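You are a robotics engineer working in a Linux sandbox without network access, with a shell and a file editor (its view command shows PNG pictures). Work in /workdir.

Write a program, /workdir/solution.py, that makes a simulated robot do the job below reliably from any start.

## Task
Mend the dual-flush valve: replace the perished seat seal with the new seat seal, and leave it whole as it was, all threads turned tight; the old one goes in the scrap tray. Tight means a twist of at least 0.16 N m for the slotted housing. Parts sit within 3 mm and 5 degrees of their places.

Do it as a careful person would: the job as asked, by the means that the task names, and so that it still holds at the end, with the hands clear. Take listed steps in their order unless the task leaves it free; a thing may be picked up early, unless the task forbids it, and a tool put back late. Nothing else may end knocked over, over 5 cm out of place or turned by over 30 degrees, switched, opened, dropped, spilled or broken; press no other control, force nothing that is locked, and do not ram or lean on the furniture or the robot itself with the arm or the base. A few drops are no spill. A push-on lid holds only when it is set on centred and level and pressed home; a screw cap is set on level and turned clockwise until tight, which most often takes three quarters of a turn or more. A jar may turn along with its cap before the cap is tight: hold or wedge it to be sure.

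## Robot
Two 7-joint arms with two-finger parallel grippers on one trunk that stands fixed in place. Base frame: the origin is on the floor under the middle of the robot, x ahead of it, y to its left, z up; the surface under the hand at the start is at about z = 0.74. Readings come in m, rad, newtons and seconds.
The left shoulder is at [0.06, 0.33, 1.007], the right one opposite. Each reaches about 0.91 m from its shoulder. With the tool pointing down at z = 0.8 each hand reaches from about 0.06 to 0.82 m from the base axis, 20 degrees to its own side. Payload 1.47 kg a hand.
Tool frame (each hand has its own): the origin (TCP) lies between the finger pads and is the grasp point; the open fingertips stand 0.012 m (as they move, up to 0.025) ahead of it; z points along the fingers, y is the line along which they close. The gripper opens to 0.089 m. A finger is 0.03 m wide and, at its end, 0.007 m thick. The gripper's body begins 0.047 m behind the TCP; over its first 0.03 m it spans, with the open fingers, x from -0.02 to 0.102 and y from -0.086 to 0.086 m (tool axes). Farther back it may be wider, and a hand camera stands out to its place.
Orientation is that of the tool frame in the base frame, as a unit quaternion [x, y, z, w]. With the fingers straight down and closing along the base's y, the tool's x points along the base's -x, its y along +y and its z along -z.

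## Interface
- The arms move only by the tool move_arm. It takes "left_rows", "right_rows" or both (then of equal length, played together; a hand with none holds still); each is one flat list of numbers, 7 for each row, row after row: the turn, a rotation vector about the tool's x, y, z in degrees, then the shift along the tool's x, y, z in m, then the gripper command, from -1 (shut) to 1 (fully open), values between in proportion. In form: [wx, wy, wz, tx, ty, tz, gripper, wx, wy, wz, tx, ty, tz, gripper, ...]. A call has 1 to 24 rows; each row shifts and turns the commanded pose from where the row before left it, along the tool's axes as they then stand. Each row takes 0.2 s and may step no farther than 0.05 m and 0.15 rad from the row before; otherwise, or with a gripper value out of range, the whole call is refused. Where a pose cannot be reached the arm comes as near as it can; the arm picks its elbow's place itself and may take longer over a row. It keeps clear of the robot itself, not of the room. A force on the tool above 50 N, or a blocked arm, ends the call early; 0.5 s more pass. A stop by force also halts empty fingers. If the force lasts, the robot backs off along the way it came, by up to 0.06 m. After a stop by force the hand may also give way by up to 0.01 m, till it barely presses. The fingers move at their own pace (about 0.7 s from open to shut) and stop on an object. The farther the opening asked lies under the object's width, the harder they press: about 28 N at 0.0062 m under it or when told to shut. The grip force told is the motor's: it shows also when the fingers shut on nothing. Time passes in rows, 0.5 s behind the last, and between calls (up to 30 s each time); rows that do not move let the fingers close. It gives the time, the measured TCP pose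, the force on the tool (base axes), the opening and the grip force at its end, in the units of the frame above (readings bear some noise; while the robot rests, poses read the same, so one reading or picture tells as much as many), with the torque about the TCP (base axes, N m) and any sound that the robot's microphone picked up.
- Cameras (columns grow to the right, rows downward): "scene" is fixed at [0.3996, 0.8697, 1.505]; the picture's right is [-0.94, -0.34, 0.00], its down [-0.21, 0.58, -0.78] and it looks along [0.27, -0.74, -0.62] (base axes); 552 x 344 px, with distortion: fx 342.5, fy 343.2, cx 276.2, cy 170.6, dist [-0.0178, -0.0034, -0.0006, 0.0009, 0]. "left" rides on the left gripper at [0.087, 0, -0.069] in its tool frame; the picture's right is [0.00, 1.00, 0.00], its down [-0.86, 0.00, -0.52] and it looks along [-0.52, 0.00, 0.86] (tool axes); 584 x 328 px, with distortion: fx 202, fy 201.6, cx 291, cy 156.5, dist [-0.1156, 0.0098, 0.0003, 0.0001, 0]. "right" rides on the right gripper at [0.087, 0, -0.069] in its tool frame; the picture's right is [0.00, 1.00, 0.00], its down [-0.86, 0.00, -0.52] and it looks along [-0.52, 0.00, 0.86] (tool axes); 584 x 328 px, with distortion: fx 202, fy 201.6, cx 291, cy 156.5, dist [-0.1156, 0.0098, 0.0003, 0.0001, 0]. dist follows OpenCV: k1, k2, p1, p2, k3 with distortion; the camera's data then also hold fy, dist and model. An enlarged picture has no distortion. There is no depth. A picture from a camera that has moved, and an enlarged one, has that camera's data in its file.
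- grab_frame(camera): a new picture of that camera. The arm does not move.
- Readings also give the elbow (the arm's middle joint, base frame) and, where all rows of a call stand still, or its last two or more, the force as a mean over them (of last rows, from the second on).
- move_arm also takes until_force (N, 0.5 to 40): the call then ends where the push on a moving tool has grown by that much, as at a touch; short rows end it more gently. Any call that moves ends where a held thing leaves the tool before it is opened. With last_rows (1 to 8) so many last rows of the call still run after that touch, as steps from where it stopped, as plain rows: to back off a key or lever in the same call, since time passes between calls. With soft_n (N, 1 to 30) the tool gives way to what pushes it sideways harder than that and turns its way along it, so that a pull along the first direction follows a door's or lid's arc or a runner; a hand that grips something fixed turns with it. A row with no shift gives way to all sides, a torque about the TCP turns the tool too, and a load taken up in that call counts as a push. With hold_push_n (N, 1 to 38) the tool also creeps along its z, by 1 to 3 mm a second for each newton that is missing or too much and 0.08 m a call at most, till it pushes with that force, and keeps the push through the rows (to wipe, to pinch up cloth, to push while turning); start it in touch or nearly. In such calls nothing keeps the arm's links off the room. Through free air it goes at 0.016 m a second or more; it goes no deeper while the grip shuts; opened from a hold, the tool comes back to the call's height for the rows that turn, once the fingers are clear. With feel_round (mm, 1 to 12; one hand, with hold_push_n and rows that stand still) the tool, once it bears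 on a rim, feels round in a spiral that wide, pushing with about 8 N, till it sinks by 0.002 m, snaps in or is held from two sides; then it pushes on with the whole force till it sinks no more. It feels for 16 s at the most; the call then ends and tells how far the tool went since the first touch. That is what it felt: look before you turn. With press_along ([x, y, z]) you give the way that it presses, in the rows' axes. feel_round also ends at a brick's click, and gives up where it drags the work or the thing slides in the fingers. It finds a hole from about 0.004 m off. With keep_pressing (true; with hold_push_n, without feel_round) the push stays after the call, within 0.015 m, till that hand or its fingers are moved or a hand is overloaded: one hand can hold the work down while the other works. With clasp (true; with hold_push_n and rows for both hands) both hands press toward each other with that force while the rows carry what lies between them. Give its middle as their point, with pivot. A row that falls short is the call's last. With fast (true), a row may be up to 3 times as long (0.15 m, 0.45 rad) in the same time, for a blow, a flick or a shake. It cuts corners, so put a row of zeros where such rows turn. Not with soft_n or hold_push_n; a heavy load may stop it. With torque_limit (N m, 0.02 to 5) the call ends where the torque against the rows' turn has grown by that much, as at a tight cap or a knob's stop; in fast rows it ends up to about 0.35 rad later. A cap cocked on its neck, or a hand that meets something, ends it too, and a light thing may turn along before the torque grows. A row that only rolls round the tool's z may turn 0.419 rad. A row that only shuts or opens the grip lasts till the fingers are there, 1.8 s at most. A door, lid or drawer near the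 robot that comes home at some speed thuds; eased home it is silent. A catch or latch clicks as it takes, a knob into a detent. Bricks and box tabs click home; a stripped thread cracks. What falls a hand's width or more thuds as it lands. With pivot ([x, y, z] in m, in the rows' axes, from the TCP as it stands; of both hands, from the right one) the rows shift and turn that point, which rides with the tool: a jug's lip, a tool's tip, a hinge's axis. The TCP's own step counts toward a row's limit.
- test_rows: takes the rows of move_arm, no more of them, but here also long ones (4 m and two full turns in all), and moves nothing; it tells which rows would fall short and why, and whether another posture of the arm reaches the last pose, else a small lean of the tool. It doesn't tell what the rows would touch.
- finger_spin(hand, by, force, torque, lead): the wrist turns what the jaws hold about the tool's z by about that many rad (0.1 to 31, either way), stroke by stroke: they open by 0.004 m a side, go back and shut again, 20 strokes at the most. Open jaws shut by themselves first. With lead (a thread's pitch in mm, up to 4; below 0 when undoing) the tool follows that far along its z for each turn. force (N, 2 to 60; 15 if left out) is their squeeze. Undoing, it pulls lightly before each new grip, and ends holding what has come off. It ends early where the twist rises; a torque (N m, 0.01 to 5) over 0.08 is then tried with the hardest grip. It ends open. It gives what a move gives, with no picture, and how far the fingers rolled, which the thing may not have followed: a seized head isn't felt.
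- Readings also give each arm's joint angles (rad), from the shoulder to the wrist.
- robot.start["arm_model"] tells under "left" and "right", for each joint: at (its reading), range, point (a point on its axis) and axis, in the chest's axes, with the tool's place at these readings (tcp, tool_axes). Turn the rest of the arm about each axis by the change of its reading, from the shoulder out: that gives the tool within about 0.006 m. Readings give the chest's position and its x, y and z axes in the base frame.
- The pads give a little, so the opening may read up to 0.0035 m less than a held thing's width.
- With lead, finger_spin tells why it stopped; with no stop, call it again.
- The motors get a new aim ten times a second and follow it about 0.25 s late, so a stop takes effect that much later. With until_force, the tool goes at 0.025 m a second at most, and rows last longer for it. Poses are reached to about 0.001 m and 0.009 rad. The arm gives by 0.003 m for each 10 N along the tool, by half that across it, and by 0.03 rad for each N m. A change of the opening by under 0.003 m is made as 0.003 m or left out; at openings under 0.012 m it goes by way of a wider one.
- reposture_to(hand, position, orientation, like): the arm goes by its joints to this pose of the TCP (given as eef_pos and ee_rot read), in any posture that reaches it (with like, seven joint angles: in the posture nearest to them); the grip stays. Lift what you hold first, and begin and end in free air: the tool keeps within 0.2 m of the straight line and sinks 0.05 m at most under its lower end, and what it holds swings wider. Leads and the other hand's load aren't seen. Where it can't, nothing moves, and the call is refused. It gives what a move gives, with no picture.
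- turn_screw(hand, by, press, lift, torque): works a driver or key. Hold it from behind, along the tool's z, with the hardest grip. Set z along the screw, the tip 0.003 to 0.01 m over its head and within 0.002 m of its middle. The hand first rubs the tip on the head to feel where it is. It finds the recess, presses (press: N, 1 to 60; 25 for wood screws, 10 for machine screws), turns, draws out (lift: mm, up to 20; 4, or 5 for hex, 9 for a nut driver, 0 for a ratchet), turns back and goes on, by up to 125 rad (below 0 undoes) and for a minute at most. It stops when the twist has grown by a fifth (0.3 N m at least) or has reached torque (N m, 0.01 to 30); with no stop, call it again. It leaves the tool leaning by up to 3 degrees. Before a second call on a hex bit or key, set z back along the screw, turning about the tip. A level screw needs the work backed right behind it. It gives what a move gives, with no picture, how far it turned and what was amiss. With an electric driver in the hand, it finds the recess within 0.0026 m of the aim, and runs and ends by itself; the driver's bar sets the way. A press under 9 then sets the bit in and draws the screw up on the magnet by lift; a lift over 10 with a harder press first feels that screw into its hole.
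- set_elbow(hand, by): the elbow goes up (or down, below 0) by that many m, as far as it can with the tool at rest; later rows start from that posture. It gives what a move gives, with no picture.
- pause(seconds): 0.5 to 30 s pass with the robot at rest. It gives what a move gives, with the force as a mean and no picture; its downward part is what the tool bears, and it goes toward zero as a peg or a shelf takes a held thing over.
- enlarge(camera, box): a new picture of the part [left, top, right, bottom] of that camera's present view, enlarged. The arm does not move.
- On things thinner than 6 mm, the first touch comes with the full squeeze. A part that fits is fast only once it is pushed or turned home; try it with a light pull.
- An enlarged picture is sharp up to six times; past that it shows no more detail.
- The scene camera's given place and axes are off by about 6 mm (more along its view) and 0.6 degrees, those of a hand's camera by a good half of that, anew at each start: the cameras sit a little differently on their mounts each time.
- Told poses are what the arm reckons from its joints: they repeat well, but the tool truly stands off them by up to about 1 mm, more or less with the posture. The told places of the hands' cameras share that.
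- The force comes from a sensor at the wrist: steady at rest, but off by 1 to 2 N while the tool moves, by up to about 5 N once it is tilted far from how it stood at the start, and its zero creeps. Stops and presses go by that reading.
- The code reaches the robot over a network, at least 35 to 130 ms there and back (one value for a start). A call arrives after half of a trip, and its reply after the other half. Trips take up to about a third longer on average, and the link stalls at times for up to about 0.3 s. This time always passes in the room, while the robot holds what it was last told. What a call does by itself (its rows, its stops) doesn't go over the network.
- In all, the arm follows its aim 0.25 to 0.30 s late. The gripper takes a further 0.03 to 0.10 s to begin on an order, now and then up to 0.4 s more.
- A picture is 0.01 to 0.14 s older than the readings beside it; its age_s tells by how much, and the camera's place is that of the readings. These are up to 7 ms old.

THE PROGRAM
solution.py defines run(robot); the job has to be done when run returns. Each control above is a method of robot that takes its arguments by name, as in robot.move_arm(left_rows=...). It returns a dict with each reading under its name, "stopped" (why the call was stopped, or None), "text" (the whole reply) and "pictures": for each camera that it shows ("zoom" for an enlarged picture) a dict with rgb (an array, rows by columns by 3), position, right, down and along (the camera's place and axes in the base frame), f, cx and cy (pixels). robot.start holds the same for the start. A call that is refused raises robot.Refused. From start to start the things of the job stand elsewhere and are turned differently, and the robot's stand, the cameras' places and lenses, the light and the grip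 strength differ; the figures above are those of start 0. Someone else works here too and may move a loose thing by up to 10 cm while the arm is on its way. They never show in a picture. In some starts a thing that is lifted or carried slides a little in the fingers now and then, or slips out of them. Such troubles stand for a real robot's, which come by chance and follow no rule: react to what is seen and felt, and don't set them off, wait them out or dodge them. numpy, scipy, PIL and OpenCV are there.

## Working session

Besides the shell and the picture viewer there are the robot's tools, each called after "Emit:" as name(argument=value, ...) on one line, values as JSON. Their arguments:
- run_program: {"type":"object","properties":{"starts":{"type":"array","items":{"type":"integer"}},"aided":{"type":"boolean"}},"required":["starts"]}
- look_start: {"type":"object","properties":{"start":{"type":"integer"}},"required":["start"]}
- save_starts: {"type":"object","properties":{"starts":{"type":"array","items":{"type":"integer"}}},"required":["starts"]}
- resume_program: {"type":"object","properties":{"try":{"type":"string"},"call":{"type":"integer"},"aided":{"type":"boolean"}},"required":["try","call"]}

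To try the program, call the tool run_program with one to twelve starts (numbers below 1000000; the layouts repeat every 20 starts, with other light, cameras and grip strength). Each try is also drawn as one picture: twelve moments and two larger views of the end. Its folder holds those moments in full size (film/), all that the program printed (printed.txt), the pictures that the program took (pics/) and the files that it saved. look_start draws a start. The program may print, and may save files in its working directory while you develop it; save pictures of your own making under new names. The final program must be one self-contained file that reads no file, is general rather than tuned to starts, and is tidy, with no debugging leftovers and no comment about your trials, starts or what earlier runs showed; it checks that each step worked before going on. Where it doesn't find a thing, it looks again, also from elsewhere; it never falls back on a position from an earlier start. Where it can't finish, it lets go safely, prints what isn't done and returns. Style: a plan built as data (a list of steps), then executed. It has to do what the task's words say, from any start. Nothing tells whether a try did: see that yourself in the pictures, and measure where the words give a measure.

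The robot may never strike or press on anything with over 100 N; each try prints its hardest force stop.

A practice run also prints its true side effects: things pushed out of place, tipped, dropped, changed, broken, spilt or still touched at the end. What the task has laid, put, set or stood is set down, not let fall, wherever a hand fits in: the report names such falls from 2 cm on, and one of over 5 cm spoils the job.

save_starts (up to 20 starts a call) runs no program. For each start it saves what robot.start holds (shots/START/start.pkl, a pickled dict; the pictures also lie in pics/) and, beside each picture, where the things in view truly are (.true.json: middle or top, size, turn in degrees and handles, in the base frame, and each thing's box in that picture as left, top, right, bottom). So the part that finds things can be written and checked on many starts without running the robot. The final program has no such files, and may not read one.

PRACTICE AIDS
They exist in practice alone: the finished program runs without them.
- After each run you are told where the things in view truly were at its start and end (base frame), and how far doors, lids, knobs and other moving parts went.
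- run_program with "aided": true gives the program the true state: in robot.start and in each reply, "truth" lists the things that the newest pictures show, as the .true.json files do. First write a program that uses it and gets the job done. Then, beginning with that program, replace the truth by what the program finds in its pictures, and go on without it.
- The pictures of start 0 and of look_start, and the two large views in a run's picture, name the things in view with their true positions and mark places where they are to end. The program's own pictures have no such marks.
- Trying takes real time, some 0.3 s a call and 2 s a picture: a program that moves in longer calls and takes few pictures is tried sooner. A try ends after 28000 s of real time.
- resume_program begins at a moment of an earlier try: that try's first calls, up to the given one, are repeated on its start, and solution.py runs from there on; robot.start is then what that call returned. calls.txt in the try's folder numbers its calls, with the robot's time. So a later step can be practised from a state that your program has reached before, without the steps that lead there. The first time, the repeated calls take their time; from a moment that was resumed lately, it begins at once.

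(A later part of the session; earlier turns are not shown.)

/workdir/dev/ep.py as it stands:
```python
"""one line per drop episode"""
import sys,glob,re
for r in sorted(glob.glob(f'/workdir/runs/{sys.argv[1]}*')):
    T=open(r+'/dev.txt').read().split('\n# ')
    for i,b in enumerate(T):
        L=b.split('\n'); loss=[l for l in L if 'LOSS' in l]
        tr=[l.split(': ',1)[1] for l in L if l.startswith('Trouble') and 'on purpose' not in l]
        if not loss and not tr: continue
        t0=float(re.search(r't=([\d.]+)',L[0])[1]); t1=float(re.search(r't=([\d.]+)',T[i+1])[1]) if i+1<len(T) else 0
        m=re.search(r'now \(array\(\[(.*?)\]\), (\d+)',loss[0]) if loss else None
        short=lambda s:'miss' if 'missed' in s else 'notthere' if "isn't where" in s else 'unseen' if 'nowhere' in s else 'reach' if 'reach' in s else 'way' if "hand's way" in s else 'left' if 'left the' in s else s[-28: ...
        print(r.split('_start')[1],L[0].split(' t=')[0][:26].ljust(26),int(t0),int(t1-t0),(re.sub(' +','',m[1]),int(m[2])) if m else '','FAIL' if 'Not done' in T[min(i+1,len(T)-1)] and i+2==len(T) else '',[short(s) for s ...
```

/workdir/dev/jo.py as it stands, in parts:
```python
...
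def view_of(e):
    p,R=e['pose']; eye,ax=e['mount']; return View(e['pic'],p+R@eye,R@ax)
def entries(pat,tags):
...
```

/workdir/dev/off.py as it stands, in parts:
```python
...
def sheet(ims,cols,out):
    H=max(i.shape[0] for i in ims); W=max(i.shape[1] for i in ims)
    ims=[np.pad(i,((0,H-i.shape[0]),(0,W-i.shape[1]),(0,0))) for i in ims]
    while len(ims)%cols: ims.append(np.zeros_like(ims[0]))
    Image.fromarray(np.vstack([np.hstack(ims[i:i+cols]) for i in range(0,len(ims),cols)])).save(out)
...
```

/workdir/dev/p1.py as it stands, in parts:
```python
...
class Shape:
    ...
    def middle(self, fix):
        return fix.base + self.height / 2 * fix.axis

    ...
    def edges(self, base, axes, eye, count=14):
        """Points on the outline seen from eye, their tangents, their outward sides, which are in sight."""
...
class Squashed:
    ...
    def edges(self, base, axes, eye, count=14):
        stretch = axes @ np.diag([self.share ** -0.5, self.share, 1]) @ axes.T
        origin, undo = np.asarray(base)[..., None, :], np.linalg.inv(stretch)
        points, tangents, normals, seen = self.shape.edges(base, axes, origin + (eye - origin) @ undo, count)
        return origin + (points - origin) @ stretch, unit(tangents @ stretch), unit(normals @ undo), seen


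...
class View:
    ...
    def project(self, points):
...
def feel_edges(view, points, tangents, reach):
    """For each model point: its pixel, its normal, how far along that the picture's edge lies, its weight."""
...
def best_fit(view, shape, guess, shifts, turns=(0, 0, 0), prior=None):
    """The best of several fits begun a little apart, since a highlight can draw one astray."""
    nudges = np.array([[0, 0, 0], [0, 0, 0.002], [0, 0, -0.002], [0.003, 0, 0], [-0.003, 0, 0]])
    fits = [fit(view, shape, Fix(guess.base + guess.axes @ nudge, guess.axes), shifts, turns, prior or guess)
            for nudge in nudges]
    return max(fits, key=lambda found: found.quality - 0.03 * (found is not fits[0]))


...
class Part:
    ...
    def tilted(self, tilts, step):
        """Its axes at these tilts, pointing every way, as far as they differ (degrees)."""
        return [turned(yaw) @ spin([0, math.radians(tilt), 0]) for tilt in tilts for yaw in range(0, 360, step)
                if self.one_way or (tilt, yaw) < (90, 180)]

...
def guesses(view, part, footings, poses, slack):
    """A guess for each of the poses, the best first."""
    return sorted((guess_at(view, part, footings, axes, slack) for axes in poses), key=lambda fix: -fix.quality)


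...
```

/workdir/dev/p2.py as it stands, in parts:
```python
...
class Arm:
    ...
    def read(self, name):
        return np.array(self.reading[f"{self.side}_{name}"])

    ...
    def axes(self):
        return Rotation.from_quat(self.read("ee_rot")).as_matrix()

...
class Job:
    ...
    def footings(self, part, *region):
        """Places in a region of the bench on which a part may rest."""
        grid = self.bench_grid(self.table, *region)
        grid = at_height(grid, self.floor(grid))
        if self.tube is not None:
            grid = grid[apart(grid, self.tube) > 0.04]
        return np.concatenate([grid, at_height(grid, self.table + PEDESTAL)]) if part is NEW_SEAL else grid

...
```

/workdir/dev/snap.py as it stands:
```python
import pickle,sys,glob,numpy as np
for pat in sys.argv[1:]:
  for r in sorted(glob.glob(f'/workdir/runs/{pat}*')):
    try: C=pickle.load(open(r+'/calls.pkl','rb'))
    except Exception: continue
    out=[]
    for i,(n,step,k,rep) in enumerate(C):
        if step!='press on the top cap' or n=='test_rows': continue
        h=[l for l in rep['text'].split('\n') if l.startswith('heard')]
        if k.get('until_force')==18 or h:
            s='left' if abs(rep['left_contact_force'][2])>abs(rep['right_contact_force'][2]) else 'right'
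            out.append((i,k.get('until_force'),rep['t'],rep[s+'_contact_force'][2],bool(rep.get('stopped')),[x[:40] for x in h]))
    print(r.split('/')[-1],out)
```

Emit:
run_program(starts=[67,68,69,70,71,72,73,74,75,76,77,78], aided=true)

```text
start 67: the program ran to its end; ended at 691 s after 466 calls; force stops 0; side effects: none; picture: runs/037_start67/film.png
truly, at the start (base frame, m): new seat seal middle [0.642, 0.372, 0.76], turned -82.0 degrees; stop collar middle [0.61, 0.06, 0.934], turned -90.0 degrees; slotted housing middle [0.61, 0.06, 0.865], turned -90.0 degrees; top cap middle [0.61, 0.06, 0.974], turned -90.0 degrees; scrap top [0.657, -0.233, 0.744], turned -59.0 degrees
truly, at the end (base frame, m): new seat seal middle [0.61, 0.061, 0.825], turned -112.0 degrees; lift disc middle [0.611, 0.06, 0.837], turned -89.0 degrees; stop collar middle [0.611, 0.059, 0.934], turned -90.0 degrees; slotted housing middle [0.61, 0.06, 0.865], turned -72.0 degrees; top cap middle [0.61, 0.06, 0.974], turned -90.0 degrees; perished seat seal middle [0.648, -0.238, 0.748], turned -118.0 degrees; scrap top [0.658, -0.233, 0.744], turned -59.0 degrees
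The valve is mended.

start 68: the program ran to its end; ended at 686 s after 463 calls; force stops 0; side effects: none; picture: runs/037_start68/film.png
truly, at the start (base frame, m): new seat seal middle [0.659, 0.198, 0.76], turned -94.0 degrees; stop collar middle [0.66, -0.09, 0.934], turned -90.0 degrees; slotted housing middle [0.66, -0.09, 0.865], turned -90.0 degrees; top cap middle [0.66, -0.09, 0.974], turned -90.0 degrees; scrap top [0.647, -0.344, 0.744], turned -64.0 degrees
truly, at the end (base frame, m): new seat seal middle [0.66, -0.09, 0.825], turned -118.0 degrees; stop collar middle [0.66, -0.09, 0.934], turned -91.0 degrees; slotted housing middle [0.66, -0.09, 0.865], turned -72.0 degrees; top cap middle [0.66, -0.09, 0.974], turned -91.0 degrees; perished seat seal middle [0.638, -0.346, 0.748], turned -107.0 degrees; scrap top [0.647, -0.344, 0.744], turned -64.0 degrees
The valve is mended.

start 69: the program ran to its end; ended at 709 s after 476 calls; force stops 0; side effects: none; picture: runs/037_start69/film.png
truly, at the start (base frame, m): new seat seal middle [0.634, 0.261, 0.76], turned -99.0 degrees; stop collar middle [0.61, -0.04, 0.934], turned -90.0 degrees; slotted housing middle [0.61, -0.04, 0.865], turned -90.0 degrees; top cap middle [0.61, -0.04, 0.974], turned -90.0 degrees; scrap top [0.617, -0.266, 0.744], turned -74.0 degrees
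truly, at the end (base frame, m): new seat seal middle [0.61, -0.039, 0.825], turned -126.0 degrees; stop collar middle [0.61, -0.04, 0.934], turned -90.0 degrees; slotted housing middle [0.61, -0.04, 0.865], turned -66.0 degrees; top cap middle [0.61, -0.04, 0.974], turned -90.0 degrees; perished seat seal middle [0.609, -0.271, 0.748], turned -112.0 degrees; scrap top [0.617, -0.266, 0.744], turned -74.0 degrees
Trouble while trying to fit the lift disc: the lift disc isn't where it seemed to be
The valve is mended.

start 70: the program ran to its end; ended at 695 s after 451 calls; force stops 0; side effects: none; picture: runs/037_start70/film.png
truly, at the start (base frame, m): new seat seal middle [0.651, 0.123, 0.76], turned -93.0 degrees; stop collar middle [0.66, -0.19, 0.934], turned -90.0 degrees; slotted housing middle [0.66, -0.19, 0.865], turned -90.0 degrees; top cap middle [0.66, -0.19, 0.974], turned -90.0 degrees; perished seat seal middle [0.66, -0.19, 0.825], turned -90.0 degrees; scrap top [0.672, -0.462, 0.744], turned -83.0 degrees
truly, at the end (base frame, m): new seat seal middle [0.659, -0.19, 0.825], turned -122.0 degrees; stop collar middle [0.661, -0.189, 0.934], turned -90.0 degrees; slotted housing middle [0.66, -0.19, 0.865], turned -67.0 degrees; top cap middle [0.66, -0.19, 0.974], turned -80.0 degrees; perished seat seal middle [0.663, -0.464, 0.748], turned -108.0 degrees; scrap top [0.672, -0.462, 0.744], turned -83.0 degrees
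The valve is mended.

start 71: the program ran to its end; ended at 684 s after 449 calls; force stops 0; side effects: none; picture: runs/037_start71/film.png
truly, at the start (base frame, m): new seat seal middle [0.625, 0.311, 0.76], turned -71.0 degrees; stop collar middle [0.61, 0.06, 0.934], turned -90.0 degrees; slotted housing middle [0.61, 0.06, 0.865], turned -90.0 degrees; top cap middle [0.61, 0.06, 0.974], turned -90.0 degrees; perished seat seal middle [0.61, 0.06, 0.825], turned -90.0 degrees; scrap top [0.628, -0.193, 0.744], turned -88.0 degrees
truly, at the end (base frame, m): new seat seal middle [0.61, 0.06, 0.825], turned -93.0 degrees; lift disc middle [0.61, 0.06, 0.837], turned -98.0 degrees; stop collar middle [0.61, 0.059, 0.934], turned -90.0 degrees; slotted housing middle [0.61, 0.06, 0.865], turned -72.0 degrees; top cap middle [0.61, 0.06, 0.974], turned -89.0 degrees; perished seat seal middle [0.623, -0.189, 0.748], turned -113.0 degrees; scrap top [0.628, -0.194, 0.744], turned -88.0 degrees
The valve is mended.

start 72: the program ran to its end; ended at 675 s after 449 calls; force stops 0; side effects: none; picture: runs/037_start72/film.png
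truly, at the start (base frame, m): new seat seal middle [0.623, 0.573, 0.76], turned -108.0 degrees; stop collar middle [0.61, 0.26, 0.934], turned -90.0 degrees; slotted housing middle [0.61, 0.26, 0.865], turned -90.0 degrees; top cap middle [0.61, 0.26, 0.974], turned -90.0 degrees; perished seat seal middle [0.61, 0.26, 0.825], turned -90.0 degrees; scrap top [0.673, 0.004, 0.744], turned -80.0 degrees
truly, at the end (base frame, m): new seat seal middle [0.61, 0.26, 0.825], turned -139.0 degrees; ballast ring middle [0.61, 0.26, 0.891], turned -91.0 degrees; stop collar middle [0.61, 0.26, 0.934], turned -93.0 degrees; slotted housing middle [0.61, 0.26, 0.865], turned -71.0 degrees; top cap middle [0.61, 0.26, 0.974], turned -91.0 degrees; perished seat seal middle [0.667, 0.006, 0.748], turned -120.0 degrees; scrap top [0.673, 0.004, 0.744], turned -80.0 degrees
The valve is mended.

start 73: the program ran to its end; ended at 840 s after 592 calls; force stops 0; side effects: none; picture: runs/037_start73/film.png
truly, at the start (base frame, m): new seat seal middle [0.723, 0.448, 0.76], turned -121.0 degrees; stop collar middle [0.71, 0.16, 0.934], turned -90.0 degrees; slotted housing middle [0.71, 0.16, 0.865], turned -90.0 degrees; top cap middle [0.71, 0.16, 0.974], turned -90.0 degrees; scrap top [0.703, -0.156, 0.744], turned -112.0 degrees
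truly, at the end (base frame, m): new seat seal middle [0.71, 0.16, 0.825], turned -145.0 degrees; lift disc middle [0.709, 0.161, 0.837], turned -90.0 degrees; half-flush float middle [0.711, 0.161, 0.865], turned -121.0 degrees; stop collar middle [0.709, 0.16, 0.934], turned -94.0 degrees; slotted housing middle [0.71, 0.16, 0.865], turned -75.0 degrees; top cap middle [0.71, 0.16, 0.974], turned -99.0 degrees; perished seat seal middle [0.699, -0.158, 0.748], turned -147.0 degrees; scrap top [0.703, -0.155, 0.744], turned -112.0 degrees
Trouble while trying to take off the ballast ring: stopped in row 5 (left hand): the held thing left the tool; the commanded pose is now the measured one
Trouble while trying to take off the ballast ring: stopped in row 5 (left hand): the held thing left the tool; the commanded pose is now the measured one
Trouble while trying to take off the float: stopped in row 14 (left hand): the held thing left the tool; the commanded pose is now the measured one
Trouble while trying to lay the perished seal in the scrap tray: the hand can't get at the place of the perished seat seal
The valve is mended.

start 74: the program ran to its end; ended at 993 s after 653 calls; force stops 0; side effects: none; picture: runs/037_start74/film.png
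truly, at the start (base frame, m): new seat seal middle [0.597, 0.278, 0.76], turned -55.0 degrees; stop collar middle [0.61, -0.04, 0.934], turned -90.0 degrees; slotted housing middle [0.61, -0.04, 0.865], turned -90.0 degrees; top cap middle [0.61, -0.04, 0.974], turned -90.0 degrees; perished seat seal middle [0.61, -0.04, 0.825], turned -90.0 degrees; scrap top [0.653, -0.28, 0.744], turned -89.0 degrees
truly, at the end (base frame, m): new seat seal middle [0.61, -0.04, 0.825], turned -82.0 degrees; stop collar middle [0.61, -0.04, 0.934], turned -90.0 degrees; slotted housing middle [0.61, -0.04, 0.865], turned -72.0 degrees; top cap middle [0.61, -0.04, 0.974], turned 153.0 degrees; perished seat seal middle [0.643, -0.283, 0.748], turned -113.0 degrees; scrap top [0.653, -0.279, 0.744], turned -89.0 degrees
Trouble while trying to fit the new seal: the new seat seal isn't down on its seat
Trouble while trying to press on the top cap: the top cap isn't where it seemed to be
The valve is mended.

start 75: the program ran to its end; ended at 758 s after 500 calls; force stops 0; side effects: none; picture: runs/037_start75/film.png
truly, at the start (base frame, m): new seat seal middle [0.664, 0.159, 0.76], turned -109.0 degrees; stop collar middle [0.66, -0.09, 0.934], turned -90.0 degrees; slotted housing middle [0.66, -0.09, 0.865], turned -90.0 degrees; top cap middle [0.66, -0.09, 0.974], turned -90.0 degrees; scrap top [0.686, -0.385, 0.744], turned -80.0 degrees
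truly, at the end (base frame, m): new seat seal middle [0.659, -0.09, 0.825], turned -136.0 degrees; stop collar middle [0.66, -0.089, 0.934], turned -92.0 degrees; slotted housing middle [0.66, -0.09, 0.865], turned -59.0 degrees; top cap middle [0.66, -0.09, 0.974], turned -91.0 degrees; perished seat seal middle [0.676, -0.386, 0.748], turned -120.0 degrees; scrap top [0.687, -0.385, 0.744], turned -80.0 degrees
Trouble while trying to fit the ballast ring: the ballast ring isn't where it seemed to be
Trouble while trying to fit the ballast ring: stopped in row 5 (right hand): the held thing left the tool; the commanded pose is now the measured one
The valve is mended.

start 76: the program ran to its end; ended at 678 s after 454 calls; force stops 0; side effects: none; picture: runs/037_start76/film.png
truly, at the start (base frame, m): new seat seal middle [0.613, 0.221, 0.76], turned -112.0 degrees; stop collar middle [0.61, -0.09, 0.934], turned -90.0 degrees; slotted housing middle [0.61, -0.09, 0.865], turned -90.0 degrees; top cap middle [0.61, -0.09, 0.974], turned -90.0 degrees; scrap top [0.605, -0.351, 0.744], turned -94.0 degrees
truly, at the end (base frame, m): new seat seal middle [0.609, -0.09, 0.825], turned -141.0 degrees; stop collar middle [0.61, -0.09, 0.934], turned -91.0 degrees; slotted housing middle [0.61, -0.09, 0.865], turned -69.0 degrees; top cap middle [0.61, -0.09, 0.974], turned -91.0 degrees; perished seat seal middle [0.597, -0.353, 0.748], turned -118.0 degrees; scrap top [0.605, -0.351, 0.744], turned -94.0 degrees
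The valve is mended.

start 77: the program ran to its end; ended at 728 s after 481 calls; force stops 0; side effects: none; picture: runs/037_start77/film.png
truly, at the start (base frame, m): new seat seal middle [0.696, 0.206, 0.76], turned -103.0 degrees; stop collar middle [0.66, -0.09, 0.934], turned -90.0 degrees; slotted housing middle [0.66, -0.09, 0.865], turned -90.0 degrees; top cap middle [0.66, -0.09, 0.974], turned -90.0 degrees; scrap top [0.647, -0.353, 0.744], turned -95.0 degrees
truly, at the end (base frame, m): new seat seal middle [0.66, -0.089, 0.825], turned -126.0 degrees; stop collar middle [0.66, -0.089, 0.934], turned -90.0 degrees; slotted housing middle [0.66, -0.09, 0.865], turned -73.0 degrees; top cap middle [0.66, -0.09, 0.974], turned -91.0 degrees; perished seat seal middle [0.642, -0.351, 0.748], turned -115.0 degrees; scrap top [0.648, -0.354, 0.744], turned -95.0 degrees
Trouble while trying to fit the ballast ring: the ballast ring isn't where it seemed to be
The valve is mended.

start 78: the program ran to its end; ended at 794 s after 529 calls; force stops 0; side effects: none; picture: runs/037_start78/film.png
truly, at the start (base frame, m): new seat seal middle [0.646, 0.307, 0.76], turned -70.0 degrees; stop collar middle [0.61, 0.01, 0.934], turned -90.0 degrees; slotted housing middle [0.61, 0.01, 0.865], turned -90.0 degrees; top cap middle [0.61, 0.01, 0.974], turned -90.0 degrees; scrap top [0.594, -0.237, 0.744], turned -67.0 degrees
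truly, at the end (base frame, m): new seat seal middle [0.61, 0.01, 0.825], turned -97.0 degrees; stop collar middle [0.609, 0.01, 0.934], turned -91.0 degrees; slotted housing middle [0.61, 0.01, 0.865], turned -72.0 degrees; top cap middle [0.61, 0.01, 0.974], turned -81.0 degrees; perished seat seal middle [0.587, -0.244, 0.748], turned -111.0 degrees; scrap top [0.595, -0.237, 0.744], turned -67.0 degrees
Trouble while trying to fit the lift disc: the lift disc isn't where it seemed to be
The valve is mended.
```

```bash
cd /workdir; python3 dev/ep.py 037; sed -n '/# fit the new seal/,/# fit the lift/p' runs/037_start74/dev.txt | cut -c1-200; sed -n '/# lay the per/,/# see that/p' runs/037_start73/dev.txt | cut -c1-220 | head -60; python3 dev/snap.py 037
```

```text
69 fit the lift disc          357 71   ['notthere']
73 take off the ballast ring  158 90 ('0.,0.,0.151', 0)  ['left', 'left']
73 take off the float         248 74 ('-0.214,-0.281,0.02', 0)  ['left']
73 lay the perished seal in t 357 97 ('-0.157,-0.206,0.282', 16)  ['ce of the perished seat seal']
74 fit the new seal           322 108   [" seal isn't down on its seat"]
74 press on the top cap       725 261   ['notthere']
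75 fit the ballast ring       462 91 ('-0.039,0.13,0.006', 0)  ['notthere', 'left']
77 fit the ballast ring       474 64   ['notthere']
78 fit the lift disc          363 70   ['notthere']
# fit the new seal t=322.3 call=201
  spot new seat  t=331.9 q=1.00 tilt=0.0 err=[0.0, 0.0, -0.0] T=0 yaw=-55.0
  exam new seat  t=331.9 q=0.91 tilt=0.0 err=[0.5, 0.1, -0.1] T=0 yaw=-55.0
  choose left pick at [-0.02  0.32] d 0.54 lean 42 swing 16 room 105.8 cost 0.0 spent 1
  near new seat  t=341.0 q=1.00 tilt=0.0 err=[0.5, -0.2, 0.5] T=0 yaw=-55.0
  hand new seat  t=347.6 q=0.97 tilt=1.0 err=[0.2, 0.3, 1.3] T=0 yaw=-55.0
     slide [0.0, -0.1, -1.6] gap 0.0368 gf 5.1
  hand new seat  t=356.1 q=0.88 tilt=1.3 err=[-0.5, 0.1, 1.2] T=0 yaw=-83.0
     slide [0.3, -0.0, -1.6] gap 0.0368 gf 4.6
  tubeseen g=1.00 q=0.94 shift [0.1, -0.5, 0.4] err [0.0, 0.2, 0.4]
  entry stops 0 left False
  down 5.0 [-0.1 -0.2  0.1] stops 0
  seat new seat  t=378.0 q=0.88 tilt=5.4 err=[0.4, 0.7, 0.6] T=6 yaw=-83.0
     level 2.7
Trouble while trying to fit the new seal: the new seat seal isn't down on its seat
  mouth g=0.93 q=0.77 shift [-0.1, 0.2, 0.0] err [0.1, 0.8, -0.0]
  hand new seat  t=405.6 q=0.88 tilt=4.2 err=[0.2, 0.1, 0.4] T=5 yaw=-82.0
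     slide [0.4, -0.2, -3.4] gap 0.0368 gf 4.6
  hand new seat  t=408.7 q=0.82 tilt=4.9 err=[1.0, 0.8, 0.8] T=5 yaw=-82.0
     slide [0.5, -0.2, -3.4] gap 0.0368 gf 5.0
  tubeseen g=1.00 q=0.93 shift [-0.0, 0.1, -0.3] err [0.2, 0.7, -0.3]
  entry stops 0 right True
  down 4.1 [-0.1 -0.5  0.7] stops 0
  seat new seat  t=430.7 q=0.88 tilt=0.4 err=[1.2, 0.3, -0.4] T=0 yaw=-82.0
     level -0.3
# fit the lift disc t=430.7 call=274
# lay the perished seal in the scrap tray t=357.1 call=249
  hand perished  t=374.1 q=0.82 tilt=1.4 err=[-0.9, -0.9, 0.8] T=0 yaw=-93.0
     slide [0.8, -0.1, -2.5] gap 0.0316 gf 11.0
  tray ([1.8, -6.1], 0)
Trouble while trying to lay the perished seal in the scrap tray: the hand can't get at the place of the perished seat seal
  LOSS perished seat seal t 379.7 hand at [-0.158 -0.206  0.279] now (array([-0.157, -0.206,  0.282]), 16) True
  hand perished  t=381.8 q=0.89 tilt=17.6 err=[0.2, -0.6, 1.0] T=16 yaw=-121.0 ax=-30
     slide [-2.8, -0.1, -3.0] gap 0.0316 gf 11.4
  choose left lay at [-0.32 -0.34] d 0.6 lean 43 swing 16 room 67.6 cost 0.047 spent 1
   ! t=403.4 ['reposture_to', '']
  mouth g=0.73 q=0.85 shift [0.4, -0.4, -0.0] err [0.2, -0.9, -0.1]
  tray ([6.5, -0.2], 0)
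  intray perished  t=413.1 NONE true=([0.391, -0.181, 0.744], 0) seen=True
  spot perished  t=415.8 q=1.00 tilt=0.0 err=[2.1, -1.0, -0.1] T=0 yaw=-136.0
  exam perished  t=415.8 q=0.78 tilt=0.0 err=[2.1, -0.6, 0.4] T=0 yaw=-136.0
  choose right pick at [-0.32 -0.34] d 0.36 lean 42 swing 16 room 83.1 cost 0.0 spent 1
  near perished  t=425.0 q=0.97 tilt=0.0 err=[-0.3, -0.5, 0.5] T=0 yaw=-136.0
  hand perished  t=431.2 q=0.88 tilt=2.6 err=[-1.0, -0.5, 1.1] T=1 yaw=-137.0
     slide [0.1, 0.0, -7.2] gap 0.0313 gf 11.1
  tray ([6.9, -0.4], 0)
  choose right lay at [-0.01 -0.32] d 0.66 lean 32 swing 16 room 3.1 cost 0.0 spent 1
  tray ([8.1, -1.1], 0)
  intray perished  t=454.8 q=1.00 tilt=0.0 err=[2.6, -0.5, -0.1] T=0 yaw=-147.0
# see that the valve stands where it stood t=454.8 call=326
037_start67 [(456, 18, 681.2, 1.6, True, ['heard: snap'])]
037_start68 [(453, 18, 676.7, 2.7, True, ['heard: snap'])]
037_start69 [(466, 18, 700.6, 0.4, True, ['heard: snap'])]
037_start70 [(441, 18, 687.6, 1.6, True, ['heard: snap'])]
037_start71 [(439, 18, 675.0, 0.8, True, ['heard: snap'])]
037_start72 [(439, 18, 667.7, 1.1, True, ['heard: snap'])]
037_start73 [(582, 18, 831.2, 1.0, True, ['heard: snap'])]
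037_start74 [(639, 18, 983.9, 0.7, True, ['heard: snap'])]
037_start75 [(490, 18, 749.5, 0.8, True, ['heard: snap'])]
037_start76 [(444, 18, 670.1, 1.4, True, ['heard: snap'])]
037_start77 [(471, 18, 720.2, 1.3, True, ['heard: snap'])]
037_start78 [(519, 18, 785.8, -1.1, True, ['heard: snap'])]
```

```bash
cd /workdir; cat > dev/seat.py <<'E'
import re,glob,sys,collections,numpy as np
D=collections.defaultdict(list)
for pat in sys.argv[1:]:
  for r in sorted(glob.glob(f'/workdir/runs/{pat}*')):
    try: T=open(r+'/dev.txt').read()
    except Exception: continue
    for m in re.finditer(r'  seat (.{9}) t=\S+ q=(\S+) tilt=(\S+) err=\[(.*?)\] T=(\d+).*\n +level (\S+)',T.replace('top cap','top cap  ')):
        e=[float(x) for x in m[4].split(',')]
        D[m[1]].append((float(m[2]),float(m[3]),int(m[5]),float(m[6]),e[2],r[-11:]))
for k,v in D.items():
    a=np.array([x[:5] for x in v]); print(k,len(v),'q min',a[:,0].min(),'tilt pct',np.percentile(a[:,1],[50,90,99]).round(1),'level',np.percentile(a[:,3],[1,10,50,90,99]).round(1))
    for x in v:
        if x[1]>2.5 or x[2]>1 or x[3]>1.3: print('    ',x)
E
python3 dev/seat.py 03[0-7]; sed -n '/# press on/,/# take the hands/p' runs/037_start74/dev.txt | cut -c1-170 | head -50
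```

```text
new seat  49 q min 0.74 tilt pct [0.2 1.7 4.5] level [-1.8 -0.7  0.1  0.8  2.8]
     (0.86, 0.1, 180, 0.4, 0.2, '/031_start0')
     (0.85, 3.6, 5, 2.9, 0.7, '033_start56')
     (0.88, 5.4, 6, 2.7, 0.6, '037_start74')
lift disc 46 q min 0.77 tilt pct [0.6 2.2 3.3] level [-2.2 -1.8 -0.2  0.2  0.5]
     (0.85, 3.1, 0, -0.2, -0.4, '030_start26')
     (0.77, 2.8, 0, -0.9, -1.0, '033_start56')
     (0.88, 3.5, 0, -1.8, -1.9, '037_start73')
half-flus 46 q min 0.88 tilt pct [1.  1.4 1.8] level [-0.9 -0.4  0.   0.4  0.6]
     (0.93, 0.8, 180, 0.4, 0.2, '/031_start0')
ballast r 45 q min 0.76 tilt pct [1.8 2.7 3.6] level [-3.2 -2.9 -2.1 -0.2  0.6]
     (0.9, 3.7, 0, -2.4, -2.9, '032_start47')
     (0.85, 2.6, 0, -1.1, 0.1, '033_start43')
     (0.79, 3.5, 0, -3.3, -3.4, '034_start57')
     (0.86, 2.8, 0, -0.8, -0.6, '037_start72')
     (0.87, 3.2, 0, -1.5, -1.7, '037_start75')
     (0.84, 2.6, 0, -2.4, -2.7, '037_start76')
     (0.82, 3.2, 0, -3.0, -3.5, '037_start78')
stop coll 43 q min 0.81 tilt pct [2.  2.6 3. ] level [-1.  -0.7 -0.3  0.3  0.6]
     (0.88, 2.6, 0, -0.1, 0.2, '032_start40')
     (0.83, 2.8, 0, -0.7, -0.8, '032_start48')
     (0.81, 3.1, 0, -0.6, 0.1, '032_start49')
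     (0.93, 2.6, 0, -0.3, 0.1, '033_start46')
     (0.88, 2.8, 0, -0.9, 1.0, '034_start61')
top cap   47 q min 0.91 tilt pct [0.3 0.7 1. ] level [-0.5 -0.3  0.2  1.1  1.8]
     (1.0, 0.2, 0, 1.9, 0.8, '030_start26')
     (0.93, 0.3, 0, 1.4, 1.2, '032_start49')
     (0.91, 0.4, 0, 1.7, 1.6, '034_start58')
# press on the top cap t=725.4 call=461
  spot top cap t=728.3 q=1.00 tilt=0.0 err=[-2.6, 1.0, -0.0] T=0 yaw=-80.0
  exam top cap t=728.3 q=0.80 tilt=90.0 err=[-5.4, 0.3, 4.2] T=0 yaw=-80.0 ax=-139
  choose right pick at [-0.19 -0.01] d 0.45 lean 22 swing -3 room 69.3 cost 0.05 spent 1
  near top cap t=736.4 q=0.59 tilt=90.0 err=[-6.8, -0.1, 4.5] T=0 yaw=-80.0 ax=-133
  closed gap 0.0304 [2.85, -0.38, -2.39, 2.47, -1.38, 0.14, -2.12]
   ! t=745.8 ['test_rows', 'right hand would fall short: row 2, 3 (row 2: joint 1, 7 at its end (1 is at the shoulder); short by 0.013 m and 0.942 rad; another posture of
   ! t=750.2 ['test_rows', 'right hand would fall short: row 3, 4 (row 3: joint 1, 7 at its end (1 is at the shoulder); short by 0.107 m and 0.75 rad; another posture of 
  choose right lay at [-0.17 -0.01] d 0.47 lean -68 swing 88 room 6.7 cost 0.018 spent 2
  spot top cap t=774.2 q=1.00 tilt=90.0 err=[-0.6, -0.3, -0.5] T=90 yaw=-142.0 ax=-40
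  exam top cap t=776.8 q=0.78 tilt=90.0 err=[-0.4, 0.5, -0.8] T=90 yaw=-142.0 ax=-52
  choose right pick at [-0.17 -0.02] d 0.47 lean -48 swing 88 room 16.5 cost 0.05 spent 1
  near top cap t=787.9 q=0.95 tilt=90.0 err=[-0.6, -0.0, -2.0] T=90 yaw=-142.0 ax=-52
  closed gap 0.0307 [2.58, -0.88, -2.2, 2.06, 0.13, 0.84, -2.04]
  choose right lay at [-0.19 -0.01] d 0.46 lean 42 swing 16 room 76.1 cost 0.018 spent 1
  spot top cap t=818.3 q=1.00 tilt=0.0 err=[-1.7, 0.8, -0.0] T=0 yaw=-86.0
  exam top cap t=818.3 q=0.77 tilt=90.0 err=[-4.7, 0.4, 4.2] T=0 yaw=-86.0 ax=-139
  choose right pick at [-0.2  -0.01] d 0.45 lean 22 swing -3 room 71.6 cost 0.05 spent 1
  near top cap t=826.4 q=0.58 tilt=90.0 err=[-7.2, 0.2, 4.9] T=0 yaw=-86.0 ax=-134
  closed gap 0.0304 [2.71, -0.43, -2.23, 2.47, -1.48, 0.21, -2.06]
   ! t=835.9 ['test_rows', 'right hand would fall short: row 2, 3 (row 2: joint 1, 7 at its end (1 is at the shoulder); short by 0.013 m and 0.942 rad; another posture of
   ! t=840.4 ['test_rows', 'right hand would fall short: row 3, 4 (row 3: joint 1, 7 at its end (1 is at the shoulder); short by 0.108 m and 0.75 rad; another posture of 
  choose right lay at [-0.17 -0.01] d 0.47 lean -68 swing 88 room 7.3 cost 0.018 spent 2
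  spot top cap t=864.2 q=0.99 tilt=90.0 err=[-0.0, 1.1, -0.5] T=90 yaw=-142.0 ax=-40
  exam top cap t=866.8 q=0.67 tilt=90.0 err=[-1.6, 0.4, -1.4] T=90 yaw=-142.0 ax=-139
  choose right pick at [-0.19 -0.01] d 0.46 lean 22 swing -3 room 64.4 cost 0.05 spent 1
  near top cap t=875.7 NONE true=([0.433, -0.035, 0.756], 90) seen=True
Trouble while trying to press on the top cap: the top cap isn't where it seemed to be
  mouth g=0.94 q=0.83 shift [0.6, 0.5, 0.0] err [0.8, 1.1, -0.0]
  spot top cap t=885.4 q=1.00 tilt=90.0 err=[-0.3, 0.2, -0.5] T=90 yaw=-142.0 ax=-40
  exam top cap t=887.9 q=0.77 tilt=90.0 err=[-0.6, 0.5, -0.9] T=90 yaw=-142.0 ax=-53
   ! t=887.9 ['test_rows', 'right hand would fall short: row 1, 2 (row 1: joint 7 at its end (1 is at the shoulder); short by 0.078 m and 0.576 rad; another posture of th
   ! t=894.6 ['reposture_to', '']
  choose right pick at [-0.17 -0.01] d 0.47 lean 22 swing -91 room 26.8 cost 0.05 spent 2
  near top cap t=901.8 q=0.95 tilt=90.0 err=[0.1, 0.4, -0.3] T=90 yaw=-142.0 ax=-52
  closed gap 0.0304 [-1.47, -1.43, 1.6, 2.07, 1.65, 1.81, 0.54]
  choose right lay at [-0.19  0.01] d 0.47 lean -68 swing -88 room 67.8 cost 0.018 spent 1
   ! t=941.8 ['reposture_to', '']
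  spot top cap t=942.9 q=1.00 tilt=180.0 err=[-2.8, 1.0, -0.0] T=0 yaw=163.0
  exam top cap t=942.9 q=0.77 tilt=0.0 err=[-2.4, 0.7, -0.0] T=0 yaw=163.0
  choose right pick at [-0.19 -0.  ] d 0.46 lean 42 swing 16 room 69.8 cost 0.0 spent 1
  near top cap t=952.3 q=0.97 tilt=0.0 err=[-1.8, 0.0, 0.2] T=0 yaw=163.0
  hand top cap t=959.7 q=0.82 tilt=0.4 err=[-1.1, 0.3, 0.9] T=0 yaw=164.0
     slide [0.6, 0.0, 0.4] gap 0.0307 gf 20.7
  hand top cap t=965.1 q=0.87 tilt=0.2 err=[-1.0, 0.4, 0.7] T=0 yaw=153.0
     slide [1.2, -0.0, 0.5] gap 0.0307 gf 20.4
  tubeseen g=0.96 q=0.94 shift [-0.0, -0.2, -0.2] err [0.2, 0.4, -0.2]
  entry stops 0 right True
  down 9.2 [ 0.1 -0.7  0.4] stops 0
   ! t=983.9 ['heard: snap']
```

```bash
cd /workdir; cat dev/lm.py; python3 dev/lm.py 037_start74 728 737
```

```text
import sys; sys.path.insert(0,'/workdir/dev')
from off import *
L=load(sys.argv[1]); t0,t1=float(sys.argv[2]),float(sys.argv[3]); tags=sys.argv[4].split(',') if len(sys.argv)>4 and sys.argv[4] else None
BY={p.name:p for p in PARTS.values()}
ims=[]
for e in L:
    if not t0<=e['t']<=t1 or (tags and e['tag'] not in tags): continue
    p,R=e['pose']; eye,ax=e['mount']; v=View(e['pic'],p+R@eye,R@ax)
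    items=[(BY[n].shape,Fix(b,a)) for n,b,a,q in e.get('fix',[])]
    im=draw(v,items,1,0.8,f"{e['t']} {e['tag']} "+' '.join(f"{f[3]:.2f}" for f in e.get('fix',[])))
    ims.append(cv2.resize(im,(584,328),interpolation=cv2.INTER_AREA))
print(len(ims)); sheet(ims[:15],3 if len(ims)>4 else 2,'/workdir/m.png')
3
```

View /workdir/m.png

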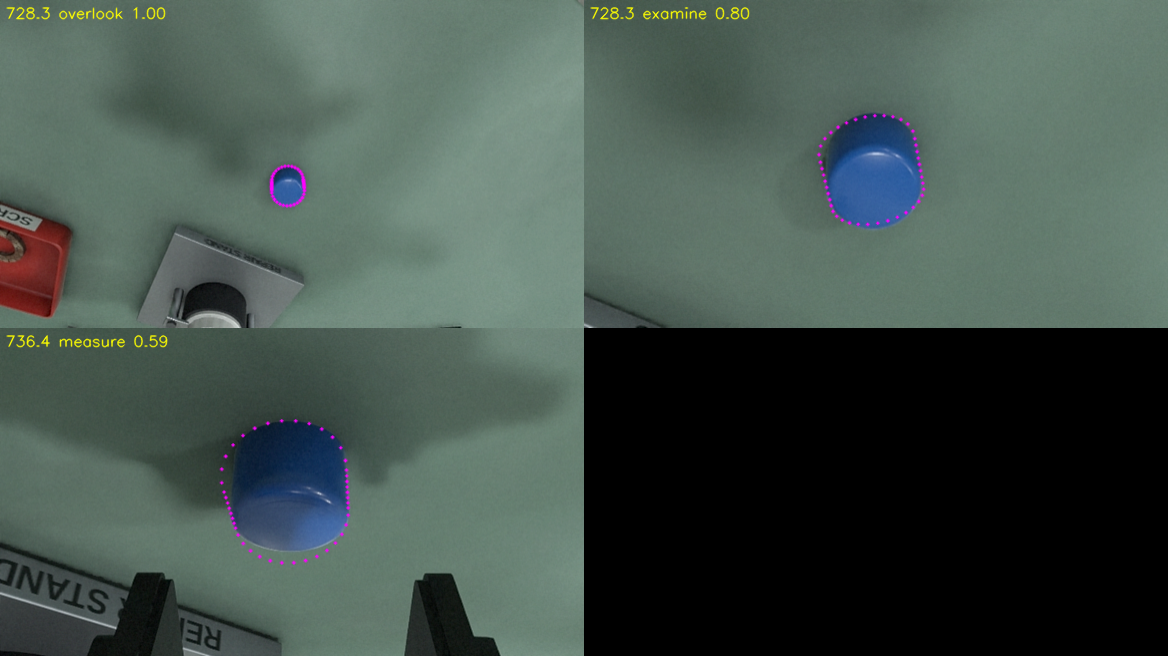

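```bash
cd /workdir; cat dev/off.py; cat dev/v3.py; echo ------; cat dev/v4.py; du -sh runs; df -h /workdir | tail -1
```

```text
import sys,pickle,json; sys.path.insert(0,'/workdir/dev')
from p1 import *
from PIL import Image
PARTS={'cap':CAP,'collar':COLLAR,'housing':HOUSING,'ring':RING,'float':FLOAT,'disc':DISC,'old':OLD_SEAL,'new':NEW_SEAL}
def load(r): return pickle.load(open(f'/workdir/runs/{r}/log.pkl','rb'))
def draw(view,items,scale=1,gamma=0.7,text=''):
    im=(255*np.clip(view.rgb/255.,0,1)**gamma).astype(np.uint8); im=cv2.resize(im,None,fx=scale,fy=scale,interpolation=cv2.INTER_CUBIC)
    for sh,f in items:
        P,T,N,seen=sh.edges(f.base,f.axes,view.eye)
        for (u,v),s in zip((view.project(P)+0.5)*scale-0.5,seen):
            if s and abs(u)<5000 and abs(v)<5000: cv2.circle(im,(int(u*16),int(v*16)),18,(255,0,255),-1,cv2.LINE_AA,4)
    cv2.putText(im,text,(5,18),0,0.5,(255,255,0),1,cv2.LINE_AA)
    return im
def sheet(ims,cols,out):
    H=max(i.shape[0] for i in ims); W=max(i.shape[1] for i in ims)
    ims=[np.pad(i,((0,H-i.shape[0]),(0,W-i.shape[1]),(0,0))) for i in ims]
    while len(ims)%cols: ims.append(np.zeros_like(ims[0]))
    Image.fromarray(np.vstack([np.hstack(ims[i:i+cols]) for i in range(0,len(ims),cols)])).save(out)
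def calib(pic,p,R):
    t=View(pic); eye,axes=R.T@(t.eye-p),R.T@t.axes; v=View(pic,eye,axes)
    sh=lattice((-0.009,0.009,0.0015),(-0.009,0.009,0.0015),(-0.012,0.012,0.003))@axes.T
    g=match(v,OpenFingers(),None,sh,slack=0.0012)
    f=fit(v,OpenFingers(),g,[0.005]*3,[0.35]*3,Fix(np.zeros(3)))
    return f.axes.T@(eye-f.base),f.axes.T@axes,g,f,v,eye,axes
from jo import *
import time,collections
from multiprocessing import Pool
def work(a):
    r,j,e,part=a; v=view_of(e); t=e['known'].get(part.name)
    d=v.axes@[*((v.size/2-v.middle)/v.focal),1]; size=max(part.shape.radius,part.shape.height/2)
    fx=[f for f in e.get('fix',[])]
    c=np.array(t['centre']) if t else None
    true=t and part.name in e['truth'] and np.all(np.abs(v.project(c)-v.size/2)<0.33*v.size[1]) and c[2]<0.82
    mid=c+np.random.uniform(-.004,.004,3) if true else v.eye+d*(j.table+size-v.eye[2])/d[2]
    t0=time.time(); f=make_out(v,part,j.footings(part,mid,0.01+0.3*size,0.002)); dt=time.time()-t0
    if not true: return (r,e['t'],part.name[:8],'F',f and (round(f.quality,2),1,f.points,round(f.tilt)),dt)
    T=t['tilt']; T=T if part.one_way or T<=90 else 180-T
    if not f: return (r,e['t'],part.name[:8],'T',None,dt,T)
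    tl=f.tilt if part.one_way or f.tilt<=90 else 180-f.tilt
    return (r,e['t'],part.name[:8],'T',(round(f.quality,2),1,f.points,round(tl)),dt,T,np.round((part.shape.middle(f)-c)*1e3).tolist(),round(math.degrees(math.atan2(f.axis[1],f.axis[0]))),t['yaw'],round(unit(v.eye-c)@f.axis,2))
A=list(entries(sys.argv[1],('examine',)))
def wi(i): return work(A[i])
R=Pool(2).map(wi,range(len(A)))
pickle.dump(R,open('/tmp/v3.pkl','wb'))
T=[x for x in R if x[3]=='T']; F=[x for x in R if x[3]=='F']
print(len(T),len(F),'max time',max(x[5] for x in R))
for x in T:
    if x[4] is None or abs(x[4][3]-x[6])>8 or np.abs(x[7]).max()>4.5 or x[4][0]<0.75 or x[4][1]<0.7: print(*x[:3],x[4],*x[6:])
print('false accepted:'); 
for n in set(x[2] for x in F): print(n,sum(x[2]==n for x in F),sorted([x[4] for x in F if x[2]==n and x[4]],reverse=True)[:12])
------
from jo import *
from multiprocessing import Pool
REC=[]
def bp(view, part, shape, resting, tipping, least=0.35):
    out=[]
    for starts,tips in((resting,False),(tipping,True)):
        out.append([(lambda f:(round(f.quality,2),round(g.quality,2),f.points,round(f.tilt),part.leans(f)))(best_fit(view, shape, g, 0.006 - 0.003 * np.abs(g.axes[2]),[10, 10, 0] if tips else 8 * np.abs(g.axes[2]))) for g in starts if g.quality>least])
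    REC.append(out); return Fix(np.zeros(3))
M.best_pose=bp
def work(a):
    r,j,e,part=a; v=view_of(e); t=e['known'].get(part.name)
    size=max(part.shape.radius,part.shape.height/2)
    c=np.array(t['centre']) if t else None
    true=t and part.name in e['truth'] and np.all(np.abs(v.project(c)-v.size/2)<0.33*v.size[1]) and c[2]<0.82
    if not true: return None
    mid=c+np.random.uniform(-.004,.004,3)
    make_out(v,part,j.footings(part,mid,0.01+0.3*size,0.002))
    T=t['tilt']; T=T if part.one_way or T<=90 else 180-T
    return (r,e['t'],part.name[:8],part.one_way,T,REC[-1])
A=list(entries(sys.argv[1],('examine',)))
def wi(i): return work(A[i])
R=[x for x in Pool(2).map(wi,range(len(A)),1) if x]
pickle.dump(R,open('/tmp/v4.pkl','wb'))
6.0G	runs
/dev/vda        252G  7.5G   74G  10% /
```

```bash
cd /workdir; cat dev/jo.py; cat > dev/v5.py <<'E'
from jo import *
for r,j,e,part in entries(sys.argv[1],('examine',)):
    if part.name!=sys.argv[2]: continue
    v=view_of(e); t=e['known'][part.name]; c=np.array(t['centre']); size=max(part.shape.radius,part.shape.height/2)
    ft=j.footings(part,c,0.01+0.3*size,0.002)
    print(r,e['t'],'T',t['tilt'])
    for g in guesses(v,part,ft,part.ends,0.002)+guesses(v,part,ft,part.tilted([90],10),0.002)[:2]:
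        for sh in (part.bored,part.shape):
            f=best_fit(v,sh,g,0.006-0.003*np.abs(g.axes[2]),8*np.abs(g.axes[2]))
            print('   ',round(f.tilt),'g',round(g.quality,2),'q',round(f.quality,2),f.points,end=' |')
        print()
E
python3 dev/v5.py 037_start74 'top cap'
```

```text
"""offline job"""
import sys,pickle,glob,subprocess; sys.path.insert(0,'/workdir/dev')
src=open('/workdir/dev/p1.py').read()+open('/workdir/dev/p2.py').read()+open('/workdir/dev/wrap.py').read().split("_STATES=[]")[0].split('class _Spy')[0]
import types; M=types.ModuleType('M'); sys.modules['M']=M; exec(src,M.__dict__); globals().update({k:v for k,v in M.__dict__.items() if not k.startswith('__')})
from off import draw,sheet
BY={p.name:p for p in (CAP,COLLAR,HOUSING,RING,FLOAT,DISC,OLD_SEAL,NEW_SEAL)}
KEY={'top cap':CAP,'collar':COLLAR,'housing':HOUSING,'ballast':RING,'float':FLOAT,'disc':DISC,'perished':OLD_SEAL,'new seal':NEW_SEAL}
def sought(step): return None if step.startswith('find') else next((p for k,p in KEY.items() if k in step),None)
def job_of(r):
    s=pickle.load(open(r+'/states.pkl','rb'))[1]['job']; j=Job.__new__(Job)
    j.tube,j.table=s['tube'],s['table']; p=s['plate']; j.plate=Block(Fix(*p[1][1:]),p[2],j.table+PLATE,p[4]); j.lying={}; j.false_leads=[]
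    j.tray=Fix(*s['tray'][1:]); j.board=Fix(*s['board'][1:]); j.bench_view=View(*s['bench_view'][1:]); j.on_tube={}
    return j
def view_of(e):
    p,R=e['pose']; eye,ax=e['mount']; return View(e['pic'],p+R@eye,R@ax)
def entries(pat,tags):
    for r in sorted(glob.glob('/workdir/runs/'+pat+'*')):
        try: j=job_of(r)
        except Exception: continue
        last={}
        for e in pickle.load(open(r+'/log.pkl','rb')):
            last.update(e['truth']); e['known']=dict(last); part=sought(e['step'])
            if e['tag'] in tags and part and abs(e['pic']['f']-342.5)>8: yield r.split('/')[-1].replace('_start','.'),j,e,part
037.74 728.3 T 0
    0 g 1.0 q 0.77 44 |    0 g 1.0 q 0.77 44 |
    180 g 1.0 q 0.49 86 |    180 g 1.0 q 0.77 44 |
    90 g 1.0 q 0.64 44 |    90 g 1.0 q 0.64 44 |
    90 g 1.0 q 0.8 44 |    90 g 1.0 q 0.8 44 |
037.74 774.2 T 90
    0 g 0.55 q 0.44 44 |    0 g 0.55 q 0.44 44 |
    180 g 0.5 q 0.35 86 |    180 g 0.5 q 0.46 44 |
    90 g 1.0 q 0.95 44 |    90 g 1.0 q 0.95 44 |
    90 g 1.0 q 0.95 44 |    90 g 1.0 q 0.95 44 |
037.74 776.8 T 90
    180 g 0.74 q 0.4 86 |    180 g 0.74 q 0.62 44 |
    0 g 0.68 q 0.61 44 |    0 g 0.68 q 0.61 44 |
    90 g 1.0 q 0.46 86 |    90 g 1.0 q 0.64 44 |
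    90 g 1.0 q 0.86 44 |    90 g 1.0 q 0.86 44 |
037.74 818.3 T 0
    0 g 1.0 q 0.75 44 |    0 g 1.0 q 0.75 44 |
    180 g 1.0 q 0.5 86 |    180 g 1.0 q 0.77 44 |
    90 g 1.0 q 0.77 44 |    90 g 1.0 q 0.77 44 |
    90 g 1.0 q 0.64 44 |    90 g 1.0 q 0.64 44 |
037.74 864.2 T 90
    0 g 0.53 q 0.55 44 |    0 g 0.53 q 0.55 44 |
    180 g 0.5 q 0.38 86 |    180 g 0.5 q 0.53 44 |
    90 g 1.0 q 0.93 44 |    90 g 1.0 q 0.93 44 |
    90 g 1.0 q 0.95 44 |    90 g 1.0 q 0.95 44 |
037.74 866.8 T 90
    0 g 0.72 q 0.66 44 |    0 g 0.72 q 0.66 44 |
    180 g 0.68 q 0.42 86 |    180 g 0.68 q 0.6 44 |
    90 g 1.0 q 0.48 86 |    90 g 1.0 q 0.64 44 |
    90 g 1.0 q 0.47 86 |    90 g 1.0 q 0.59 44 |
037.74 885.4 T 90
    180 g 0.54 q 0.31 86 |    180 g 0.54 q 0.51 44 |
    0 g 0.51 q 0.54 44 |    0 g 0.51 q 0.54 44 |
    90 g 1.0 q 0.95 44 |    90 g 1.0 q 0.95 44 |
    90 g 1.0 q 0.95 44 |    90 g 1.0 q 0.95 44 |
037.74 887.9 T 90
    180 g 0.74 q 0.43 86 |    180 g 0.74 q 0.59 44 |
    0 g 0.71 q 0.59 44 |    0 g 0.71 q 0.59 44 |
    90 g 1.0 q 0.51 86 |    90 g 1.0 q 0.59 44 |
    90 g 1.0 q 0.5 86 |    90 g 1.0 q 0.55 44 |
037.74 942.9 T 0
    0 g 1.0 q 0.77 44 |    0 g 1.0 q 0.77 44 |
    180 g 1.0 q 0.48 86 |    180 g 1.0 q 0.75 44 |
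    90 g 1.0 q 0.48 86 |    90 g 1.0 q 0.75 44 |
    90 g 0.99 q 0.53 86 |    90 g 0.99 q 0.52 44 |
```

```bash
cd /workdir; cat > dev/v6.py <<'E'
from jo import *
ims=[]
for r,j,e,part in entries(sys.argv[1],('examine',)):
    if part.name!=sys.argv[2] or e['known'][part.name]['tilt']>5: continue
    v=view_of(e); t=e['known'][part.name]; c=np.array(t['centre']); size=max(part.shape.radius,part.shape.height/2)
    ft=j.footings(part,c,0.01+0.3*size,0.002)
    g=guesses(v,part,ft,[np.eye(3)],0.002)[0]; sh=part.bored
    f=best_fit(v,sh,g,0.006-0.003*np.abs(g.axes[2]),8*np.abs(g.axes[2]))
    P,T,N,seen=sh.edges(f.base,f.axes,v.eye); uv,out,miss,w=feel_edges(v,P[seen],T[seen],1.5)
    print(r,e['t'],round(f.quality,2),np.round((part.shape.middle(f)-c)*1e3,1),round(j.table,4),'grain',round(v.grain,1))
    im=cv2.resize((255*(v.rgb/255)**0.8).astype(np.uint8),None,fx=2,fy=2,interpolation=cv2.INTER_CUBIC)
    for (u,vv),m,ww in zip(uv,miss,w): cv2.circle(im,(int(2*u+.5),int(2*vv+.5)),2,(255,0,0) if abs(m)>0.8 or ww<0.5 else (255,255,0),-1)
    u,vv=(2*v.project(part.shape.middle(f))).astype(int); im=np.pad(im,((200,200),(200,200),(0,0)))[vv:vv+400,u:u+400].copy()
    cv2.putText(im,f'{r} {f.quality:.2f}',(5,18),0,0.6,(255,255,0),1); ims.append(im)
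sheet(ims[:12],4,'/workdir/m.png')
E
python3 dev/v6.py 037 'top cap'
```

```text
037.67 641.4 0.84 [ 0.9  0.4 -0. ] 0.7403 grain 4.4
037.68 645.2 0.82 [0.8 0.6 0.4] 0.7405 grain 4.5
037.69 669.6 0.86 [ 1.5  0.1 -1.1] 0.7392 grain 4.4
037.70 658.2 0.89 [ 2.1 -0.2  0.2] 0.7405 grain 4.4
037.71 644.3 0.8 [-0.4  0.2 -0.6] 0.74 grain 4.4
037.72 638.1 0.91 [ 2.7  1.7 -0. ] 0.7402 grain 4.4
037.73 792.8 0.84 [ 1.  -0.2 -0.5] 0.7399 grain 4.4
037.74 728.3 0.77 [-1.6  0.2 -0.1] 0.74 grain 4.4
037.74 818.3 0.75 [-1.3  0.5 -0. ] 0.74 grain 4.4
037.74 942.9 0.77 [-2.4 -0.4 -0.1] 0.74 grain 4.5
037.75 708.2 0.89 [-0.7  0.3 -0.7] 0.7398 grain 4.5
037.76 641.4 0.8 [-0.2 -0.1 -0.8] 0.7397 grain 4.5
037.77 689.4 0.82 [-0.5  2.6 -0.4] 0.7399 grain 4.4
037.78 669.4 0.75 [-1.7  2.  -0.5] 0.7395 grain 4.5
037.78 755.7 0.75 [-0.5  0.6 -0.6] 0.7395 grain 4.4
```

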